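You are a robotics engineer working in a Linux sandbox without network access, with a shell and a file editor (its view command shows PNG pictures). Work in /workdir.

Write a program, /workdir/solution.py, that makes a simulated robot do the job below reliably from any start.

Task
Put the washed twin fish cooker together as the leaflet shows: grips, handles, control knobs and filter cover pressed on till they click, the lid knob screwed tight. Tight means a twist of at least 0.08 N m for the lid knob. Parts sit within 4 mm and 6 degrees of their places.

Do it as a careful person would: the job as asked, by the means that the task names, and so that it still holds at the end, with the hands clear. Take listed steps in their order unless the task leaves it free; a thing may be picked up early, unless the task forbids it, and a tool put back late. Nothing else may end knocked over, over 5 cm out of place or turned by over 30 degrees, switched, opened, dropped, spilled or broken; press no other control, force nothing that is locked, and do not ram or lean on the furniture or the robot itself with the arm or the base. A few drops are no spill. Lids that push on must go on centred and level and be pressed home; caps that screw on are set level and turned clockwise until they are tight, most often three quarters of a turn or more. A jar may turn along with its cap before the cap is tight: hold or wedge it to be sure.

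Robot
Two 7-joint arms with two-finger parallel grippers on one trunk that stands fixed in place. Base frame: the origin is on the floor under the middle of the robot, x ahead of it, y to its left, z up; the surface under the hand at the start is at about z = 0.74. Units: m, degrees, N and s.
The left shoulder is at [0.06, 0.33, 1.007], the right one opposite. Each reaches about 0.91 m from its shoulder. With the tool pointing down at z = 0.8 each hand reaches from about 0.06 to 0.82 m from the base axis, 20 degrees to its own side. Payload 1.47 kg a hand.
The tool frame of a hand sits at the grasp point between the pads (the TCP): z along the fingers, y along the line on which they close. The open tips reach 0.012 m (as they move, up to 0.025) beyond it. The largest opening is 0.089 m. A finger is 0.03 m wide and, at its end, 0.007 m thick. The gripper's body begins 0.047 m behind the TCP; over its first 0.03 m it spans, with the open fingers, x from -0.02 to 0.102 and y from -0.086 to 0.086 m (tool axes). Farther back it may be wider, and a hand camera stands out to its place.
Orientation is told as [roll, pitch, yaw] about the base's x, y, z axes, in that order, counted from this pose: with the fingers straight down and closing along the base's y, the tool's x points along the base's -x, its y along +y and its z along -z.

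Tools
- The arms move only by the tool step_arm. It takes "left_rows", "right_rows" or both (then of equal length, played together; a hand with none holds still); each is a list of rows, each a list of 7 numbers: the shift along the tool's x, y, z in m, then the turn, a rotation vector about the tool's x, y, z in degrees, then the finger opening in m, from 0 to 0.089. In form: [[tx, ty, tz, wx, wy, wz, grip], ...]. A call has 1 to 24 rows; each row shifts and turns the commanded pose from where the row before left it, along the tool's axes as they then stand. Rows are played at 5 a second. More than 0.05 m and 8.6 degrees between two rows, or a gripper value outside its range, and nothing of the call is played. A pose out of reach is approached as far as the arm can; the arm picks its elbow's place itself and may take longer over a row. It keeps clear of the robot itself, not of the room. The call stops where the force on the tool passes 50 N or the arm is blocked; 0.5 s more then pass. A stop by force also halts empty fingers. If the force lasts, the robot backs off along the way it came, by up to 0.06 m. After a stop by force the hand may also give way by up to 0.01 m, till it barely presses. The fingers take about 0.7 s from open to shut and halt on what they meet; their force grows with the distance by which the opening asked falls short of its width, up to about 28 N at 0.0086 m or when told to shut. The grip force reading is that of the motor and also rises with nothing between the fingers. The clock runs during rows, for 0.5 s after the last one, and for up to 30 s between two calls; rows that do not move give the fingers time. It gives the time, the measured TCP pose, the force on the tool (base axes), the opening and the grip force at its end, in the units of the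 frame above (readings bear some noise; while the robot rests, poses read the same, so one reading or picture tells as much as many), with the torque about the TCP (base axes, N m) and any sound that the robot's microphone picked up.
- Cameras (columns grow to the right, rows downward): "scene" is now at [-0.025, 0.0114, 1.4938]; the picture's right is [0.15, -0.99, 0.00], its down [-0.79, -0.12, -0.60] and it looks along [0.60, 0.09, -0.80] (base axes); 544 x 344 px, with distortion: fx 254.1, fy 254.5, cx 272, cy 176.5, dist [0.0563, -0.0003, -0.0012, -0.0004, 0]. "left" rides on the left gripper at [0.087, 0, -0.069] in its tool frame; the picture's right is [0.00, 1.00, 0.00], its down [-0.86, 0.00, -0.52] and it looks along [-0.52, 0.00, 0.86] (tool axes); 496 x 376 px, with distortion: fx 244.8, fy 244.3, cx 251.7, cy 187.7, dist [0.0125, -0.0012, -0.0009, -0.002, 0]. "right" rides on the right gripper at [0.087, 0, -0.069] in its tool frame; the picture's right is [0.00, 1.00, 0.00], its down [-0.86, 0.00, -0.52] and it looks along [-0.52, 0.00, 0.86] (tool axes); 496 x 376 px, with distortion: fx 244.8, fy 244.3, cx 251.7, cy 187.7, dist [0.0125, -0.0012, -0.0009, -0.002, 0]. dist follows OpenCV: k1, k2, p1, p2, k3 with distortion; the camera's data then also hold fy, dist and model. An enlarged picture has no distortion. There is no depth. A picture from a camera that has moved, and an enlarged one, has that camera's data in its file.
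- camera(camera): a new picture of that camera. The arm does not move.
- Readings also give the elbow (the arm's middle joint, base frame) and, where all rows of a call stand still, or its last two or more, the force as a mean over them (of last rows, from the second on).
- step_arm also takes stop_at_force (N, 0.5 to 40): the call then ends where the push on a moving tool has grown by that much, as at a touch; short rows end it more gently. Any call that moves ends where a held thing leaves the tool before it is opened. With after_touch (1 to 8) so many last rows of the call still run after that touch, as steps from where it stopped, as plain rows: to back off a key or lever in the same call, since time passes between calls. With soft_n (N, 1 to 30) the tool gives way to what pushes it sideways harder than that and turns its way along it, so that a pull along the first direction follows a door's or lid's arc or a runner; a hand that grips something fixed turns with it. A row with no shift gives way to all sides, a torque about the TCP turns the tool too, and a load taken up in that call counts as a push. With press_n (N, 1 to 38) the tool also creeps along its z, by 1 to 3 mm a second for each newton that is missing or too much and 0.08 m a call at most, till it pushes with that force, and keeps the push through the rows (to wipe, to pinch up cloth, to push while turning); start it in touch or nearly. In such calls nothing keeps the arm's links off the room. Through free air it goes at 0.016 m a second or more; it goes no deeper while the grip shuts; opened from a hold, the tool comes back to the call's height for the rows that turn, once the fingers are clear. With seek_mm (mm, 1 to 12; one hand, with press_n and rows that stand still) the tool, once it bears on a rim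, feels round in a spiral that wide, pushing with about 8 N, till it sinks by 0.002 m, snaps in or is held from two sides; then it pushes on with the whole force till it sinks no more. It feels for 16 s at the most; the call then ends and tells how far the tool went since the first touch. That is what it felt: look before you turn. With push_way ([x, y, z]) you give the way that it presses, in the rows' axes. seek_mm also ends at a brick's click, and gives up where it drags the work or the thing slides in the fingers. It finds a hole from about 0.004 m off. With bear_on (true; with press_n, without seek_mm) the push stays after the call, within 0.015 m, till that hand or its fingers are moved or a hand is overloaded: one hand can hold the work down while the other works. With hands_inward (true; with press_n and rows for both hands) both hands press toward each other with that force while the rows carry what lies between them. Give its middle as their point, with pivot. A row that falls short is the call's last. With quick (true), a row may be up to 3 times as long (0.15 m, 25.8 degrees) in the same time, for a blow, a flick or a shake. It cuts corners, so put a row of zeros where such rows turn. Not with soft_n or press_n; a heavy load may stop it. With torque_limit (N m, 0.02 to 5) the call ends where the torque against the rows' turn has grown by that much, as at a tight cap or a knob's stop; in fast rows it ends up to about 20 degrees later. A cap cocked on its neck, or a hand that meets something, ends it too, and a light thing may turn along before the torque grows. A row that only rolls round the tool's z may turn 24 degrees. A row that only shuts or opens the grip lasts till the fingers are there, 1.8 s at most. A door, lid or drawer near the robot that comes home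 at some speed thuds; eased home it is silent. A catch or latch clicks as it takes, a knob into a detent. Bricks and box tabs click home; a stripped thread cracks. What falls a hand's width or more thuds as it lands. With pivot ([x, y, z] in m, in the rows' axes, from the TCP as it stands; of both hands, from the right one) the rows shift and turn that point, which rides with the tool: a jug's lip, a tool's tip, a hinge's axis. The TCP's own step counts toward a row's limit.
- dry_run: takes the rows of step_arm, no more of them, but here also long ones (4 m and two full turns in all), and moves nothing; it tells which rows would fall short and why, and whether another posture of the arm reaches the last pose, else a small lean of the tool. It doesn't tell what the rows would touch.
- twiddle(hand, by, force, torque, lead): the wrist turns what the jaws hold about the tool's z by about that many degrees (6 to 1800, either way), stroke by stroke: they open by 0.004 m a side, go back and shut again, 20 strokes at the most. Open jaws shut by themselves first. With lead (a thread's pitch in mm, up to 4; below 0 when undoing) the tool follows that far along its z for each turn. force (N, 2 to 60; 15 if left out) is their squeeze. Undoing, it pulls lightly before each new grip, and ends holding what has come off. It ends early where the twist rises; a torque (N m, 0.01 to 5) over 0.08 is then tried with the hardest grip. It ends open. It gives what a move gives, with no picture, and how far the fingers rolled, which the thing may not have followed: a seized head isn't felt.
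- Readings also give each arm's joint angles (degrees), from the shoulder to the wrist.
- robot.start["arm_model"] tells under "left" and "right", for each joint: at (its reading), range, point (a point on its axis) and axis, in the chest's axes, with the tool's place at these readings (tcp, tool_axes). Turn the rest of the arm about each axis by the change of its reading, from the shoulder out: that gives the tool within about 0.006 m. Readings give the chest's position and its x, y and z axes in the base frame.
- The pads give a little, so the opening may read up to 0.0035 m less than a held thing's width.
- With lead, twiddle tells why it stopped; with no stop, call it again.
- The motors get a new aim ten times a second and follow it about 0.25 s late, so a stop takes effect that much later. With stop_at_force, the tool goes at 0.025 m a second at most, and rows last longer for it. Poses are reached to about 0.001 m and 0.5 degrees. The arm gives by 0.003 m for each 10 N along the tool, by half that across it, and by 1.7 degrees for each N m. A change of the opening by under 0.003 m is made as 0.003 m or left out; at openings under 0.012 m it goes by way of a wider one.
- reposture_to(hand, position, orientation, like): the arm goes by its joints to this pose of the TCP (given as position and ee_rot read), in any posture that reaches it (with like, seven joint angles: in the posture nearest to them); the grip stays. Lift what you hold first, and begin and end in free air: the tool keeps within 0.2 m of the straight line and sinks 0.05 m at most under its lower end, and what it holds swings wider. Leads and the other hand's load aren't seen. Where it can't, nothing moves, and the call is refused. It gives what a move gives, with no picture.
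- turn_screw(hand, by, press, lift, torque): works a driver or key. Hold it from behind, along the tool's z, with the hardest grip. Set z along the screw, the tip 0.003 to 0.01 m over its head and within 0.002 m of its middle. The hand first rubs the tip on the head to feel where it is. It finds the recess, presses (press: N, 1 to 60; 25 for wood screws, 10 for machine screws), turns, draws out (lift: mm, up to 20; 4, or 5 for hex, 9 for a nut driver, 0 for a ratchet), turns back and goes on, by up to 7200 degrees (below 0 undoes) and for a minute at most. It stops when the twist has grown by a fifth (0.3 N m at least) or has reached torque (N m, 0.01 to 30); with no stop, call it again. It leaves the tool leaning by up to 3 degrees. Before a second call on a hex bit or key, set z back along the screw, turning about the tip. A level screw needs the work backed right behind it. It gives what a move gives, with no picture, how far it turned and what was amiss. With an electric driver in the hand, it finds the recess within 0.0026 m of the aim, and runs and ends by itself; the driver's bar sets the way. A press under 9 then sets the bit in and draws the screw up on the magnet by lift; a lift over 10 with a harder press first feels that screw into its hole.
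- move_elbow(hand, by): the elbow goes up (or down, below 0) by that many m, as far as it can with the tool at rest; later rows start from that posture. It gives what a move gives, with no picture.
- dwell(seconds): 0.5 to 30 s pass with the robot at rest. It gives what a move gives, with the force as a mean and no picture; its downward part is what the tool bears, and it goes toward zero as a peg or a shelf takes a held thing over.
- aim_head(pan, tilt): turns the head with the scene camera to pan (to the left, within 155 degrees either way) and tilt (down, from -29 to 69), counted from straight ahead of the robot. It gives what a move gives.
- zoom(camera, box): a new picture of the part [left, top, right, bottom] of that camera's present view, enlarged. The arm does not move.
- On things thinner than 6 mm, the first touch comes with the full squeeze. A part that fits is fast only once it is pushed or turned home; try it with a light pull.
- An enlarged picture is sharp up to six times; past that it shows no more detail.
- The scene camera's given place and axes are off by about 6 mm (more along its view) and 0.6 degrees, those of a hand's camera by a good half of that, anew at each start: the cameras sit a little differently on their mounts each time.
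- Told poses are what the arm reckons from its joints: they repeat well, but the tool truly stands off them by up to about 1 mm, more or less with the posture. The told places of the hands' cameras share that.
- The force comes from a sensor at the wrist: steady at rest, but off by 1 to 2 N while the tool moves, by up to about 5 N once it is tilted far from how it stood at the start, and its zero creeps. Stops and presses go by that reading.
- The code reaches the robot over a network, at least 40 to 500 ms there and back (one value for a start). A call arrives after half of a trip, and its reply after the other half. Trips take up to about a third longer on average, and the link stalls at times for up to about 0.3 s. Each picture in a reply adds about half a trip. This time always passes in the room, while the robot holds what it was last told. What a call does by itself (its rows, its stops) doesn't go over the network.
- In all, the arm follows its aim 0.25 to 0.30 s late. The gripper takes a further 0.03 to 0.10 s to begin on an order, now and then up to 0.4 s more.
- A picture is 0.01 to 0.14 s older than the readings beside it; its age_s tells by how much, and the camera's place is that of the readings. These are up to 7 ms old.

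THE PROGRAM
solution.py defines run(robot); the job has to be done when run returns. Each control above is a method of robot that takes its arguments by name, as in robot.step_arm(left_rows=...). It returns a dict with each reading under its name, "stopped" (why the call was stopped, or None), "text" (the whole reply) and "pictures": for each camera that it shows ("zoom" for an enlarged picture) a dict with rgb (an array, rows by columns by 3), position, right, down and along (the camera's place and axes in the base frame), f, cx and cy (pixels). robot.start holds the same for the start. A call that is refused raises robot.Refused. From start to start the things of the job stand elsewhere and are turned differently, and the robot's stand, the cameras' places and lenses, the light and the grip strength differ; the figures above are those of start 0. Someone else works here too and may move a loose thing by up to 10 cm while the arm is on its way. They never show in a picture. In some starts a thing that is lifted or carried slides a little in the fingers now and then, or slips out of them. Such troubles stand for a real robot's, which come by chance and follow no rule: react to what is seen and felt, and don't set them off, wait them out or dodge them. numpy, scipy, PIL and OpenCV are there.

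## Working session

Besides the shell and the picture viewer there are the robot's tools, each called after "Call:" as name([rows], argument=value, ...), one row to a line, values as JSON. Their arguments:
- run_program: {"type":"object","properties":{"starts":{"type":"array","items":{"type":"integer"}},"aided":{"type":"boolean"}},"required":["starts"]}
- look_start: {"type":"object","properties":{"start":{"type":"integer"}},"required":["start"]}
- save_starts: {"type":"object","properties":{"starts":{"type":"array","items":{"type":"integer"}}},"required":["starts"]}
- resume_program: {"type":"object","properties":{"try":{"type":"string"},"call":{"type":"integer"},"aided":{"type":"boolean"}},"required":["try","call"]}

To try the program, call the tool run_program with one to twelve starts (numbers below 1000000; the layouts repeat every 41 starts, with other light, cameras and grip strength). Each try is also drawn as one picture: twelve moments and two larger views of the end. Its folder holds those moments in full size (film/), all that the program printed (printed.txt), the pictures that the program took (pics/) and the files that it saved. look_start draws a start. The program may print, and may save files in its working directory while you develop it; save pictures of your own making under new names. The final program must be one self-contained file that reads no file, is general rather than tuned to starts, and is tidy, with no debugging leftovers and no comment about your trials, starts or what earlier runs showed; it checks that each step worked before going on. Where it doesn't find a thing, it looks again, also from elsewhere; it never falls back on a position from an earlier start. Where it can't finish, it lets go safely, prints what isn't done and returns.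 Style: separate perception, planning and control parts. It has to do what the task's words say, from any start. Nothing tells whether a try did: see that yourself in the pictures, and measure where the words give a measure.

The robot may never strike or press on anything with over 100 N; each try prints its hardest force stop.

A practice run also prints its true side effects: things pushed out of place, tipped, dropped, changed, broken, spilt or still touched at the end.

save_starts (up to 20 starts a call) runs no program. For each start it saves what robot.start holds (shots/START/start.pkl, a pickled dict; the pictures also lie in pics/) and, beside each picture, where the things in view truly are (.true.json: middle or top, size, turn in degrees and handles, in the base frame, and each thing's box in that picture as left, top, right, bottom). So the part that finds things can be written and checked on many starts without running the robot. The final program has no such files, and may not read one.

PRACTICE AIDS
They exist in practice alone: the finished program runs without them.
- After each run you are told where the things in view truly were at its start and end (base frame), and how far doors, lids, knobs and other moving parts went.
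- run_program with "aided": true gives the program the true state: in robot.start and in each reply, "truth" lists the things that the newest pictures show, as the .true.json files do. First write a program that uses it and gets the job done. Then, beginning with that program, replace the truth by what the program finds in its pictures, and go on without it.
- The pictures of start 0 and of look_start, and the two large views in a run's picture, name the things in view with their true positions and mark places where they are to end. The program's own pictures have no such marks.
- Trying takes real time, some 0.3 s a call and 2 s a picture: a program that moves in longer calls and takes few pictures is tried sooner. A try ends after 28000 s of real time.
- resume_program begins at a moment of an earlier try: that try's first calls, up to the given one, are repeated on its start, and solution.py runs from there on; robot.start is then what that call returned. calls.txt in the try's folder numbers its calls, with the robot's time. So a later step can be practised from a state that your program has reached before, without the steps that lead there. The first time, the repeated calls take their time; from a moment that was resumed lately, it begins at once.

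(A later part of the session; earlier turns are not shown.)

```bash
cd /workdir && ls -la . src tmp && wc -l src/*
```

```text
.:
total 108
drwxr-xr-x 10 agent agent 4096 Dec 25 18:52 .
drwxr-xr-x 22 root  root  4096 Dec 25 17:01 ..
drwxr-xr-x  2 agent agent 4096 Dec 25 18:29 __pycache__
-rw-r--r--  1 agent agent 3369 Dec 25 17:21 ba.py
-rw-r--r--  1 agent agent 1532 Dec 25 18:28 dev.py
-rw-r--r--  1 agent agent 3236 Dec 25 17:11 devlib.py
-rw-r--r--  1 agent agent 6552 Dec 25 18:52 devshapes.py
-rw-r--r--  1 agent agent 4859 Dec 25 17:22 dimfit.py
-rw-r--r--  1 agent agent 4914 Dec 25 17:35 lab.py
-rwxr-xr-x  1 agent agent  148 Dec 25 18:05 lg.sh
-rw-r--r--  1 agent agent 1093 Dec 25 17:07 montage.py
drwxr-xr-x  2 agent agent 4096 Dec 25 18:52 old
-rw-r--r--  1 agent agent 1576 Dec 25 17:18 ortho.py
drwxr-xr-x  2 agent agent 4096 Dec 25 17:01 pics
-rw-r--r--  1 agent agent 1689 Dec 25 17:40 rect.py
drwxr-xr-x 32 agent agent 4096 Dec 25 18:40 runs
drwxr-xr-x 22 agent agent 4096 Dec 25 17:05 shots
-rw-r--r--  1 agent agent  309 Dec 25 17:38 shw.py
-rw-r--r--  1 agent agent 1954 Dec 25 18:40 solution.py
drwxr-xr-x  2 agent agent 4096 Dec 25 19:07 src
drwxr-xr-x  3 agent agent 4096 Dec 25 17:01 start0
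drwxr-xr-x  2 agent agent 4096 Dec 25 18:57 tmp

src:
total 108
drwxr-xr-x  2 agent agent  4096 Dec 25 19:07 .
drwxr-xr-x 10 agent agent  4096 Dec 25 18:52 ..
-rw-r--r--  1 agent agent  5409 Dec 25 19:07 a_geometry.py
-rw-r--r--  1 agent agent  5353 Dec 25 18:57 b_shape.py
-rw-r--r--  1 agent agent 12928 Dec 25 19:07 c_parts.py
-rw-r--r--  1 agent agent 12564 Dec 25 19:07 d_vision.py
-rw-r--r--  1 agent agent 11212 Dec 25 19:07 e_search.py
-rw-r--r--  1 agent agent  8380 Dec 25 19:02 f_arm.py
-rw-r--r--  1 agent agent 19516 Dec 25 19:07 g_plan.py
-rw-r--r--  1 agent agent  4325 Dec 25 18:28 h_control.py

tmp:
total 66344
drwxr-xr-x  2 agent agent     4096 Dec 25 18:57 .
drwxr-xr-x 10 agent agent     4096 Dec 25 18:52 ..
-rw-r--r--  1 agent agent 47206397 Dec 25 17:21 cal7.pkl
-rw-r--r--  1 agent agent     6571 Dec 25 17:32 d_vision_bak.py
-rw-r--r--  1 agent agent     6685 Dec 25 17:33 d_vision_linear.py
-rw-r--r--  1 agent agent     4752 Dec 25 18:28 f_arm_new.py
-rw-r--r--  1 agent agent    24942 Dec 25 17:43 fit7.pkl
-rw-r--r--  1 agent agent     1716 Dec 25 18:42 grip_overlay.py
-rw-r--r--  1 agent agent  2822419 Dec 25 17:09 leaflet.png
-rw-r--r--  1 agent agent     2132 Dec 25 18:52 load.py
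-rw-r--r--  1 agent agent  2680786 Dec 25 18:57 m.png
-rw-r--r--  1 agent agent  2139844 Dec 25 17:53 m2.png
-rw-r--r--  1 agent agent   980790 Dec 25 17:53 p2r.png
-rw-r--r--  1 agent agent   927025 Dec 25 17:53 p3r.png
-rw-r--r--  1 agent agent  1152113 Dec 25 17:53 panel0.png
-rw-r--r--  1 agent agent  1135318 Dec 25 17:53 panel1.png
-rw-r--r--  1 agent agent  1183745 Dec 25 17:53 panel2.png
-rw-r--r--  1 agent agent  1162174 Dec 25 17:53 panel3.png
-rw-r--r--  1 agent agent  1107558 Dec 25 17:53 panel4.png
-rw-r--r--  1 agent agent  1016258 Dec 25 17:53 panel5.png
-rw-r--r--  1 agent agent  2465048 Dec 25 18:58 s12.png
-rw-r--r--  1 agent agent  1826939 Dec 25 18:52 s7.png
-rw-r--r--  1 agent agent      983 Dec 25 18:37 t.py
-rw-r--r--  1 agent agent      953 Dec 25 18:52 t1.py
-rw-r--r--  1 agent agent     1621 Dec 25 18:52 t2.py
-rw-r--r--  1 agent agent     1468 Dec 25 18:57 t3.py
-rw-r--r--  1 agent agent      957 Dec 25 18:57 t4.py
-rw-r--r--  1 agent agent      898 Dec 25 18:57 t5.py
  149 src/a_geometry.py
  104 src/b_shape.py
  343 src/c_parts.py
  242 src/d_vision.py
  191 src/e_search.py
  152 src/f_arm.py
  348 src/g_plan.py
  100 src/h_control.py
 1629 total
```

```bash
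cd /workdir && cat src/a_geometry.py src/b_shape.py
```

```text
"""Assembles the twin fish cooker in the order of its leaflet.

Parts of this file: geometry, models of the things, perception, planning, control, the job.
Lengths are in m and angles in degrees, except in the models, which are written in mm.
"""
import functools
import itertools
from dataclasses import dataclass

import cv2
import numpy as np
from scipy import fft
from scipy.linalg import block_diag
from scipy.spatial.transform import Rotation

# ======================================================================================
# Geometry: poses are 4 x 4 matrices
# ======================================================================================

MM = 0.001
UP = np.array([0.0, 0.0, 1.0])


def pose(position=(0, 0, 0), rotation=np.eye(3)):
    result = np.eye(4)
    result[:3, :3], result[:3, 3] = rotation, position
    return result


def turn(axis, degrees):
    """The rotation matrix about an axis."""
    return Rotation.from_rotvec(unit(np.asarray(axis, float)) * np.radians(degrees)).as_matrix()


def flat(x, y, z, yaw=0.0):
    """An upright pose."""
    return pose((x, y, z), turn(UP, yaw))


def inverse(p):
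    return pose(-p[:3, :3].T @ p[:3, 3], p[:3, :3].T)


def apply(p, points):
    return np.asarray(points) @ p[:3, :3].T + p[:3, 3]


def shifted(p, shift):
    """The pose moved along the base's axes."""
    return pose(p[:3, 3] + shift, p[:3, :3])


def raised(p, height):
    return shifted(p, UP * height)


def nudged(p, step):
    """The pose shifted by step[:3] and turned about its origin by the rotation vector step[3:]."""
    return pose(p[:3, 3] + step[:3], Rotation.from_rotvec(step[3:]).as_matrix() @ p[:3, :3])


def difference(a, b):
    """The step that nudges b into a."""
    return np.r_[a[:3, 3] - b[:3, 3], Rotation.from_matrix(a[:3, :3] @ b[:3, :3].T).as_rotvec()]


def unit(v):
    return v / np.maximum(np.linalg.norm(v, axis=-1, keepdims=True), 1e-12)


def dot(a, b):
    return (a * b).sum(-1, keepdims=True)


def heading(v):
    return np.degrees(np.arctan2(v[1], v[0]))


def yaw_of(p):
    return heading(p[:3, 0])


def tilt_of(p):
    return np.degrees(np.arccos(np.clip(p[2, 2], -1, 1)))


def wrapped(degrees, period=360):
    return (degrees + period / 2) % period - period / 2


def levelled(p):
    """The pose turned the shortest way till one of its axes is plumb."""
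    axis = p[:3, np.abs(p[2, :3]).argmax()]
    axis = axis * np.sign(axis[2])
    return pose(p[:3, 3], turn(np.cross(axis, UP), np.degrees(np.arccos(min(axis[2], 1)))) @ p[:3, :3])


def gap(a, b):
    """The distance and the angle between two poses."""
    step = difference(a, b)
    return np.linalg.norm(step[:3]), np.degrees(np.linalg.norm(step[3:]))



def about(point, rotation):
    """The motion that turns about a point."""
    return pose(point - rotation @ point, rotation)


def between(a, b, shift=0.015, angle=5.0):
    """Evenly spaced poses after a, up to b."""
    distance, degrees = gap(b, a)
    count = int(max(distance / shift, degrees / angle)) + 1
    return np.array([nudged(a, difference(b, a) * (i + 1) / count) for i in range(count)])


class Space:
    """Obstacles, given as (boxes, pose). A box is its lowest and its highest corner."""

    def __init__(self, bodies):
        self.centres = np.vstack([apply(place, boxes.mean(1)) for boxes, place in bodies])
        self.halves = np.vstack([(boxes[:, 1] - boxes[:, 0]) / 2 for boxes, _ in bodies])
        self.axes = np.vstack([np.tile(place[:3, :3], (len(boxes), 1, 1)) for boxes, place in bodies])
        self.extents = (np.abs(self.axes) @ self.halves[..., None])[..., 0]

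    def clearance(self, poses, boxes, enough):
        """For each pose the least gap between the boxes and the obstacles, counted up to enough."""
        poses = np.reshape(poses, (-1, 4, 4))
        turned, halves = poses[:, :3, :3].transpose(0, 2, 1), (boxes[:, 1] - boxes[:, 0]) / 2
        centres, extents = boxes.mean(1) @ turned + poses[:, None, :3, 3], halves @ np.abs(turned) + enough
        near = np.flatnonzero(((self.centres + self.extents > (centres - extents).min((0, 1)))
                               & (self.centres - self.extents < (centres + extents).max((0, 1)))).all(1))
        apart = np.abs(centres[:, :, None] - self.centres[near]) - extents[:, :, None] - self.extents[near]
        which, box, other = np.nonzero((apart < 0).all(-1))
        mine, theirs, other = turned[which], self.axes[near[other]].transpose(0, 2, 1), near[other]
        ways = np.concatenate([mine, theirs, np.cross(mine[:, :, None], theirs[:, None]).reshape(-1, 9, 3)], 1)
        gaps = (np.abs(ways @ (centres[which, box] - self.centres[other])[..., None])
                - np.abs(ways @ mine.transpose(0, 2, 1)) @ halves[box, :, None]
                - np.abs(ways @ self.axes[other]) @ self.halves[other, :, None])[..., 0]
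        lengths = np.linalg.norm(ways, axis=2)
        result = np.full(len(poses), enough)
        np.minimum.at(result, which, np.where(lengths > 1e-3, gaps / np.maximum(lengths, 1e-3), -1).max(1))
        return result

    def distance(self, points):
        """How far points are from the nearest obstacle."""
        local = np.einsum("...bi,bij->...bj", points[..., None, :] - self.centres, self.axes)
        outside = np.abs(local) - self.halves
        return (np.linalg.norm(np.maximum(outside, 0), axis=-1) + np.minimum(outside.max(-1), 0)).min(-1)

# ======================================================================================
# Models: what each thing looks like, the room it takes, where it is held and where it goes
# ======================================================================================

DARK, GREY, LIGHT, RED, ORANGE, BLUE, WOOD = range(7)


def rectangle(x0, x1, y0, y1, corner=0.0):
    """A counter-clockwise outline, with rounded corners if asked."""
    if not corner:
        return np.array([(x1, y1), (x0, y1), (x0, y0), (x1, y0)], float)
    centres = rectangle(x0 + corner, x1 - corner, y0 + corner, y1 - corner)
    angles = np.radians(90 * np.arange(4)[:, None] + np.linspace(0, 90, 4))
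    return (centres[:, None] + corner * np.stack([np.cos(angles), np.sin(angles)], -1)).reshape(-1, 2)


def centred(width, depth, corner=0.0, x=0.0, y=0.0):
    return rectangle(x - width / 2, x + width / 2, y - depth / 2, y + depth / 2, corner)


def circle(radius, x=0.0, y=0.0, count=24):
    angles = np.linspace(0, 2 * np.pi, count, endpoint=False)
    return np.c_[x + radius * np.cos(angles), y + radius * np.sin(angles)]


class Shape:
    """Points along a thing's edges, coloured spots, and boxes that fill it. Given in mm, kept in m.

    A point lies on the axis of its edge's rounding and knows the two faces that meet there.
    Its shade is +1 where the thing is darker than what shows beyond the edge, -1 where it is
    lighter and 0 where that depends on the light.
    """

    def __init__(self, spacing):
        self.spacing = spacing
        self.rows = np.zeros((0, 15))
        self.boxes = np.zeros((0, 2, 3))
        self.spots, self.colours = np.zeros((0, 3)), np.zeros(0, int)

    def line(self, start, end, face_a, face_b, radius=0.0, shade=0, crease=False):
        start, end = np.asarray(start, float), np.asarray(end, float)
        count = max(1, int(np.linalg.norm(end - start) / self.spacing + 0.537))
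        points = start + (np.arange(count)[:, None] + 0.5) / count * (end - start)
        rest = np.r_[unit(end - start), face_a, face_b, radius * MM, shade, crease]
        self.rows = np.vstack([self.rows, np.c_[points * MM, np.tile(rest, (count, 1))]])

    def prism(self, outline, z0, z1, radius=0.0, shade=0, crease=False, foot=True):
        """The edges of an upright prism; a clockwise outline gives those of a hole."""
        along = unit(np.roll(outline, -1, 0) - outline)
        out = np.c_[along[:, 1], -along[:, 0], np.zeros(len(outline))]
        before = np.roll(out, 1, 0)
        inset = outline - radius * ((out + before) / (1 + (out * before).sum(1, keepdims=True)))[:, :2]
        for a, b, face, previous in zip(inset, np.roll(inset, -1, 0), out, before):
            self.line([*a, z1 - radius], [*b, z1 - radius], face, UP, radius, shade, crease)
            if foot:
                self.line([*a, z0 + radius], [*b, z0 + radius], face, -UP, radius, shade)
            if np.cross(previous, face)[2] > 0 and z1 - z0 > 2 * radius + self.spacing:
                self.line([*a, z0 + radius], [*a, z1 - radius], previous, face, radius, shade)

    def block(self, x0, x1, y0, y1, z0, z1, radius=0.0, **style):
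        self.prism(rectangle(x0, x1, y0, y1, radius * 1.01), z0, z1, radius, **style)
        self.solid(x0, x1, y0, y1, z0, z1)

    def post(self, x, y, diameter, z0, z1, radius=0.0, **style):
        self.prism(circle(diameter / 2, x, y, 24 if diameter > 12 else 12), z0, z1, radius, **style)
        for a, b in ((0.46, 0.19), (0.35, 0.35), (0.19, 0.46)):
            self.solid(x - a * diameter, x + a * diameter, y - b * diameter, y + b * diameter, z0, z1)

    def paint(self, outline, z, shade):
        """The border of a mark on a level face."""
        for a, b in zip(outline, np.roll(outline, -1, 0)):
            out = unit(np.array([b[1] - a[1], a[0] - b[0], 0.0]))
            self.line([*a, z], [*b, z], unit(UP + 0.05 * out), UP, 0.0, shade, True)

    def tube(self, points, diameter, bend, shade=0):
        """The straight runs of a tube whose runs follow the axes."""
        for a, b in itertools.pairwise(np.array(points, float)):
            along = unit(b - a)
            u = np.roll(np.abs(along), 1)
            v = np.cross(along, u)
            for face_a, face_b in ((u, v), (v, -u), (-u, -v), (-v, u)):
                self.line(a + bend * along, b - bend * along, face_a, face_b, diameter / 2, shade)
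            self.solid(*np.c_[np.minimum(a, b) - 0.35 * diameter, np.maximum(a, b) + 0.35 * diameter].ravel())

    def tint(self, colour, xs, ys, z):
        spots = np.array(list(itertools.product(xs, ys, [z]))) * MM
        self.spots, self.colours = np.vstack([self.spots, spots]), np.r_[self.colours, [colour] * len(spots)]

    def solid(self, x0, x1, y0, y1, z0, z1):
        self.boxes = np.vstack([self.boxes, np.array([[[x0, y0, z0], [x1, y1, z1]]]) * MM])

    def walls(self, outer, inner, z0, z1):
        """Fills the room between two rectangles."""
        (x0, y0), (x1, y1) = outer.min(0), outer.max(0)
        (u0, v0), (u1, v1) = inner.min(0), inner.max(0)
        for box in ((x0, u0, v0, v1), (u1, x1, v0, v1), (u0, u1, y0, v0), (u0, u1, v1, y1)):
            self.solid(*box, z0, z1)


def corners(boxes):
    """The eight corners of each box."""
    return boxes[:, np.array(list(itertools.product((0, 1), repeat=3))), np.arange(3)]
```

```bash
cd /workdir && cat src/c_parts.py
```

```text
TABLE_TOP, MAT_TOP = 0.740, 0.748
ROUND = 1e-6


def housing_shape():
    s = Shape(3)
    outer = centred(237, 198, 12)
    s.prism(outer, 16, 125, 1.5, foot=False, crease=True)
    s.walls(outer, centred(230, 190), 16, 125)
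    s.block(-120.8, 120.8, -101.3, 101.3, 0, 16.5, 2, shade=1)
    s.block(-59.4, 59.4, 99, 155, 3, 94.3, 2, shade=1)
    s.tint(DARK, (-20, 0, 20), (120, 140), 94)
    for side in (-1, 1):
        s.post(side * 40, 131.7, 8, 94.3, 110, foot=False)
        s.paint(circle(1.8, side * 40, 131.7, 6), 115, 0)
        s.block(*sorted((side * 119, side * 149.8)), -59.5, 19.3, 87.5, 89.5, 0.7)
        for y in (-45.3, 4.7):
            s.post(side * 140, y, 7.1, 89.5, 102, foot=False)
            s.paint(circle(3, side * 140, y, 12), 103, 0)
    holder = rectangle(119.5, 162.3, 44, 95.6, 4)
    s.prism(holder, 62, 80, 1.2, shade=1)
    s.walls(holder, centred(35, 45, 0, 141.5, 70), 62, 80)
    s.solid(120, 162, 44, 96, 62, 64)
    return s


def pot_shape():
    s = Shape(4)
    flange, wall, inner = centred(245.4, 205.5), centred(225, 183.5, 7), centred(217, 177, 5)
    s.prism(flange, 98, 100)
    s.prism(inner[::-1], 0, 100, 0.5, foot=False, crease=True)
    s.prism(wall, 0, 98, 1.5, shade=1)
    s.walls(flange, inner, 98, 100)
    s.walls(wall, inner, 0, 98)
    s.solid(-109, 109, -89, 89, 0, 3)
    s.tint(DARK, (-60, 0, 60), (-40, 40), 3)
    return s


def heater_shape():
    s = Shape(3)
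    s.block(-64.6, 64.6, 64.6, 112, 82.4, 128.2, 1.5, shade=1)
    s.solid(-64.6, 64.6, 64.6, 112, 63, 82.4)
    s.tint(DARK, (-58, -12, 12, 58), (72, 104), 128)
    for side in (-1, 1):
        s.post(side * 38, 88.2, 6, 128.2, 138, 0.8, foot=False, crease=True)
        for angle in range(-30, 211, 30):
            s.paint(rectangle(17, 22.2, -1.2, 1.2) @ turn(UP, angle)[:2, :2].T + (side * 38, 88.2), 128.2, -1)
        bends = [(21, 72, 108.5), (21, 32.4, 108.5), (21, 32.4, 10.2), (21, 2.7, 10.2), (82, 2.7, 10.2),
                 (82, -109, 10.2), (28, -109, 10.2), (28, -37, 10.2), (0, -37, 10.2)]
        s.tube(np.array(bends) * (side, 1, 1), 7.4, 10, 1)
        s.solid(side * 82 - 2, side * 82 + 2, -60, -50, 0, 8)
    return s


def knob_shape(colour):
    s = Shape(2)
    s.post(0, 0, 29.4, 0, 16.8, 1.5)
    s.paint(rectangle(-1.1, 1.1, -12.6, -2.6), 16.8, 1 if colour == LIGHT else 0)
    s.tint(colour, (-7, 7), (-5, 0, 5), 14)
    return s


def guard_shape():
    s = Shape(4)
    s.prism(centred(200, 139.4), 0, 3, 0.5)
    s.solid(-100, 100, -70, 70, 0, 2.5)
    for slot in range(16):
        s.prism(centred(6.5, 132, 0, (slot - 7.5) * 11.8)[::-1], 0, 4, foot=False)
    s.block(-1.7, 1.7, -29.5, 29.5, 3, 59, 0.5, foot=False)
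    return s


def basket_shape():
    s = Shape(3)
    rim, inner = centred(90.3, 130.1, 4), centred(86.3, 126.1, 1)
    s.prism(rim, 56, 59, 0.5)
    s.prism(inner[::-1], 56, 59, 0.5)
    s.walls(rim, inner, 0, 59)
    s.solid(-44, 44, -64, 64, 0, 2)
    s.block(-11.4, 11.4, -101.6, -63.6, 80, 83.4, 0.3)
    s.block(-11.4, 11.4, -66.6, -63.6, 59, 80, 0.3, foot=False)
    s.block(-3.9, 3.9, -94.7, -80.7, 83.4, 93.8, 1, foot=False, crease=True)
    return s


def lid_shape():
    s = Shape(3)
    half = [(35.7, -102.7), (35.7, -69.7), (70.3, -69.7), (70.3, -102.7), (122.7, -102.7), (122.7, 102.7),
            (33.5, 102.7), (33.5, 65.7)]
    s.prism(np.vstack([half, np.array(half)[::-1] * (-1, 1)]), 6.7, 10.5, 0.5)
    s.solid(-122.7, 122.7, -69.7, 65.7, 6.7, 10.5)
    s.solid(-35.7, 35.7, -102.7, -69.7, 6.7, 10.5)
    s.solid(-100, 100, -60, 60, 0, 6.7)
    for side in (-1, 1):
        s.solid(*sorted((side * 70.3, side * 122.7)), -102.7, -69.7, 6.7, 10.5)
        s.solid(*sorted((side * 33.5, side * 122.7)), 65.7, 102.7, 6.7, 10.5)
        frame = [(33, 25), (12.3, 25), (12.3, 22), (30, 22), (30, -22), (12.3, -22), (12.3, -25), (33, -25)]
        s.prism(np.array(frame) * side + (0, 22), 10.5, 28.9, 0.3, shade=1)
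        s.solid(*sorted((side * 30, side * 33)), -3, 47, 10.5, 28.9)
        for y in (-3, 44):
            s.solid(*sorted((side * 12.3, side * 33)), y, y + 3, 10.5, 28.9)
    for slot in range(6):
        s.paint(centred(3.9, 31.8, 0, (slot - 2.5) * 8.4, 22), 10.5, 1)
    s.post(0, -41.8, 5.8, 10.5, 21.7, 0.8, foot=False, crease=True)
    s.tint(GREY, (-90, -55, 55, 90), (-50, 0, 50), 10)
    return s


def cup_shape():
    s = Shape(2)
    outer, inner = centred(32.7, 42.5, 4), centred(27, 36.7, 1.5)
    s.prism(outer, 0, 40, 1.2)
    s.prism(inner[::-1], 0, 40, 1, foot=False)
    s.solid(-16, 16, -21, 21, 0, 39)
    s.tint(ORANGE, (-10, 0, 10), (-15, 0, 15), 32)
    return s


def grip_shape():
    s = Shape(2)
    s.block(-11.5, 11.5, -41.7, 41.7, 0, 14, 0.3, shade=1)
    s.block(-11.5, 11.5, -41.7, 41.7, 14, 23.4, 3, shade=1, foot=False)
    s.tint(DARK, (-5, 5), (-34, -17, 0, 17, 34), 18)
    return s


def handle_shape():
    s = Shape(2)
    s.block(-11.7, 11.7, 30.6, 60.2, 0, 17.7, 1.2, shade=1)
    s.block(-10.8, 10.8, -59, 30.6, 1.2, 16.4, 3)
    s.tint(DARK, (-5, 5), (38, 45, 52), 14)
    s.tint(RED, (-4, 4), (-50, -33, -15, 2, 20), 13)
    return s


def filter_shape(colour):
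    s = Shape(2)
    s.block(-28.4, 28.4, -20.3, 20.3, 0, 8.8, 0.8, shade=1 if colour == DARK else 0)
    s.tint(colour, (-22, -8, 8, 22), (-14, 0, 14), 8)
    return s


def cover_shape():
    s = Shape(2)
    s.block(-36.8, 36.8, -28.8, 28.8, 0, 12, 1, shade=1)
    for slot in range(7):
        s.paint(centred(4.3, 38.3, 0, (slot - 3) * 8.7), 12, -1)
    s.tint(DARK, (-28, -10, 10, 28), (-24, 24), 11)
    return s


def lid_knob_shape():
    s = Shape(1.5)
    s.post(0, 0, 33.4, 15.2, 28.2, 2, shade=1)
    s.post(0, 0, 17.5, 0, 15.2, 0.5, shade=1)
    s.tint(DARK, (-9, 0, 9), (-9, 0, 9), 21.5)
    return s


def slab_shape(width, depth, thickness, colour):
    s = Shape(8)
    s.prism(centred(width, depth), 0, thickness, foot=False)
    s.solid(-width / 2, width / 2, -depth / 2, depth / 2, 0, thickness)
    xs, ys = np.linspace(12 - width / 2, width / 2 - 12, 12), np.linspace(12 - depth / 2, depth / 2 - 12, 12)
    s.tint(colour, xs, ys[[0, -1]], thickness)
    s.tint(colour, xs[[0, -1]], ys, thickness)
    return s


def block_shape(*limits):
    s = Shape(8)
    s.solid(*limits)
    return s


@dataclass(frozen=True)
class Pinch:
    """Two opposite faces for the pads, in mm. At yaw 0 they face along the thing's y.

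    A slanted pinch holds a heavy thing by its flange, with the outer fingertip as a prop under it.
    """
    centre: tuple
    yaw: float
    width: float
    length: float
    height: float
    slant: float = 0.0


def round_pinches(z, diameter, height):
    return [Pinch((0, 0, z), yaw, diameter, 4, height) for yaw in range(0, 180, 30)]


def box_pinches(z, width, depth, height):
    return [Pinch((0, 0, z), 0, depth, min(width, 30), height), Pinch((0, 0, z), 90, width, min(depth, 30), height)]


@dataclass(eq=False)
class Kind:
    """A sort of thing. The period is the turn after which it is the same again.

    The rests are the turns about its x axis in which it may lie, the yaws a range that it is known to face in.
    """
    name: str
    shape: Shape
    period: float
    pinches: list = ()
    count: int = 1
    rests: tuple = (0,)
    floor: float = MAT_TOP
    yaws: tuple = ()
    pointer: bool = False


TABLE = Kind("table", slab_shape(800, 1500, 30, WOOD), 180, floor=TABLE_TOP - 30 * MM, yaws=(-8, 8))
WIDE_MAT = Kind("wide mat", slab_shape(370, 450, 8, LIGHT), 180, count=2, floor=TABLE_TOP, yaws=(-15, 15))
NARROW_MAT = Kind("narrow mat", slab_shape(109, 439, 8, BLUE), 180, floor=TABLE_TOP, yaws=(-15, 15))
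LEAFLET = Kind("leaflet", slab_shape(420, 297, 2, LIGHT), 360, rests=(60,), floor=TABLE_TOP, yaws=(-130, -50))
WALL = Kind("wall", block_shape(-1500, 1500, -1000, -750, -740, 1500), 360)
STAND = Kind("heater stand", block_shape(-68, 68, 61, 115, 0, 64), 360)
HOUSING = Kind("housing", housing_shape(), 360)
POT = Kind("pot", pot_shape(), 180, [Pinch((0, side * 87.3, 81.4), 0, 14, 30, 14, -25 * side) for side in (-1, 1)])
HEATER = Kind("heater", heater_shape(), 360, [Pinch((0, 88, 113), 0, 48, 30, 30)])
LID = Kind("lid", lid_shape(), 360, [Pinch((0, 22, 20), 90, 66, 30, 18)])
GUARD = Kind("guard", guard_shape(), 180, [Pinch((0, 0, 47), 90, 4, 30, 24)])
BASKET = Kind("basket", basket_shape(), 360, [Pinch((0, -61, 73), 90, 24, 30, 20)], 2)
HANDLE = Kind("handle", handle_shape(), 360,
              [Pinch((0, 45, 9), 90, 24, 30, 18), Pinch((0, 8, 9), 90, 22, 30, 16), Pinch((0, -30, 9), 90, 22, 30, 16)], 2)
GRIP = Kind("side grip", grip_shape(), 180, box_pinches(12, 24, 84, 24), 2)
COVER = Kind("filter cover", cover_shape(), 180, box_pinches(6, 74, 58, 12))
CUP = Kind("drip cup", cup_shape(), 180, box_pinches(31, 33, 43, 18))
GREASE_FILTER = Kind("grease filter", filter_shape(LIGHT), 180, box_pinches(4.5, 57, 41, 9))
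CHARCOAL_FILTER = Kind("charcoal filter", filter_shape(DARK), 180, box_pinches(4.5, 57, 41, 9))
RED_KNOB = Kind("red knob", knob_shape(RED), 360, round_pinches(8.5, 30, 17), pointer=True)
WHITE_KNOB = Kind("white knob", knob_shape(LIGHT), 360, round_pinches(8.5, 30, 17), pointer=True)
LID_KNOB = Kind("lid knob", lid_knob_shape(), ROUND, round_pinches(21.5, 34, 13) + round_pinches(7.5, 18, 15),
                rests=(0, 180, 62))
PARTS = [HOUSING, POT, HEATER, LID, GUARD, BASKET, HANDLE, COVER, GRIP, CUP, CHARCOAL_FILTER, GREASE_FILTER,
         RED_KNOB, WHITE_KNOB, LID_KNOB]

RESTS, CLICKS, SCREWS = "rests", "clicks", "screws"


@dataclass(frozen=True)
class Step:
    """One part and its seat in the frame of its base, in mm. At entry over the seat it meets pins or a rim."""
    part: Kind
    base: Kind
    seat: tuple
    entry: float
    joint: str = RESTS
    which: int = 0

    @property
    def hover(self):
        return (self.entry + 10) * MM


STEPS = [
    Step(CUP, HOUSING, (141.5, 70, 64), 16),
    Step(GRIP, HOUSING, (-140, -20, 90), 13, CLICKS),
    Step(GRIP, HOUSING, (140, -20, 90), 13, CLICKS),
    Step(POT, HOUSING, (0, 0, 28), 30),
    Step(HEATER, HOUSING, (0, 44, 32), 20),
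    Step(RED_KNOB, HEATER, (-38, 88, 128), 10, CLICKS),
    Step(WHITE_KNOB, HEATER, (38, 88, 128), 10, CLICKS),
    Step(GUARD, HOUSING, (0, -5, 46), 5),
    Step(BASKET, HOUSING, (-53, -9, 49), 5),
    Step(BASKET, HOUSING, (53, -9, 49), 5),
    Step(HANDLE, BASKET, (0, -131.7, 83), 11, CLICKS, 0),
    Step(HANDLE, BASKET, (0, -131.7, 83), 11, CLICKS, 1),
    Step(LID, HOUSING, (0, 0, 121), 7),
    Step(GREASE_FILTER, LID, (0, 22, 10.6), 18),
    Step(CHARCOAL_FILTER, LID, (0, 22, 19.6), 9),
    Step(LID_KNOB, LID, (0, -42, 11), 11, SCREWS),
    Step(COVER, LID, (0, 22, 22), 7, CLICKS),
]

DOWN = pose(rotation=np.diag([-1.0, 1.0, -1.0]))
WIDEST = 0.089


def tip_reach(opening):
    """How far the fingertips stand beyond the TCP."""
    return np.interp(opening / MM, (0, 15, 30, 45, 60, 75, 89), (24.4, 25.3, 25.2, 23.7, 21.5, 17.4, 12.6)) * MM


def gripper_boxes(opening):
    """The gripper in the tool's frame. The first two boxes are the pads."""
    tip, half = tip_reach(opening) / MM, opening / 2 / MM
    pairs = [(15, half, half + 7.5, tip - 40, tip), (9, half + 7, half + 12, tip - 40, tip - 8),
             (14, half, half + 22, tip - 62, tip - 33), (9, 40, 58 + 0.63 * half, -92, -42)]
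    boxes = [(-x, x, *sorted((side * y0, side * y1)), z0, z1) for x, y0, y1, z0, z1 in pairs for side in (-1, 1)]
    boxes += [(-24, 24, -52, 52, -150, -47), (-53, -24, -20, 20, -122, -82), (24, 72, -8, 8, -125, -75),
              (68, 104, -15, 15, -98, -55), (-48, 48, -48, 48, -260, -150)]
    return np.reshape(boxes, (-1, 3, 2)).transpose(0, 2, 1) * MM


class Thing:
    """One thing in the room. It moves along with its base, which is another thing, a hand or None."""

    def __init__(self, kind, place):
        self.kind, self.base, self.offset = kind, None, place
        self.failed = []

    @property
    def pose(self):
        return self.offset if self.base is None else self.base.pose @ self.offset

    @pose.setter
    def pose(self, place):
        self.offset = place if self.base is None else inverse(self.base.pose) @ place

    @property
    def boxes(self):
        return self.kind.shape.boxes

    @property
    def corners(self):
        return apply(self.pose, corners(self.boxes).reshape(-1, 3))

    @property
    def middle(self):
        points = self.corners
        return (points.min(0) + points.max(0)) / 2

    @property
    def root(self):
        return self.base.root if isinstance(self.base, Thing) else self

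    def attach(self, base):
        place, self.base = self.pose, base
        self.pose = place

    def rides_on(self, other):
        return self is other or isinstance(self.base, Thing) and self.base.rides_on(other)

    def failures(self, grasp):
        """A cost for being like the grasps that have failed on it."""
        return sum(3 * (gap(grasp.hold, hold)[1] < 25) for hold in self.failed)
```

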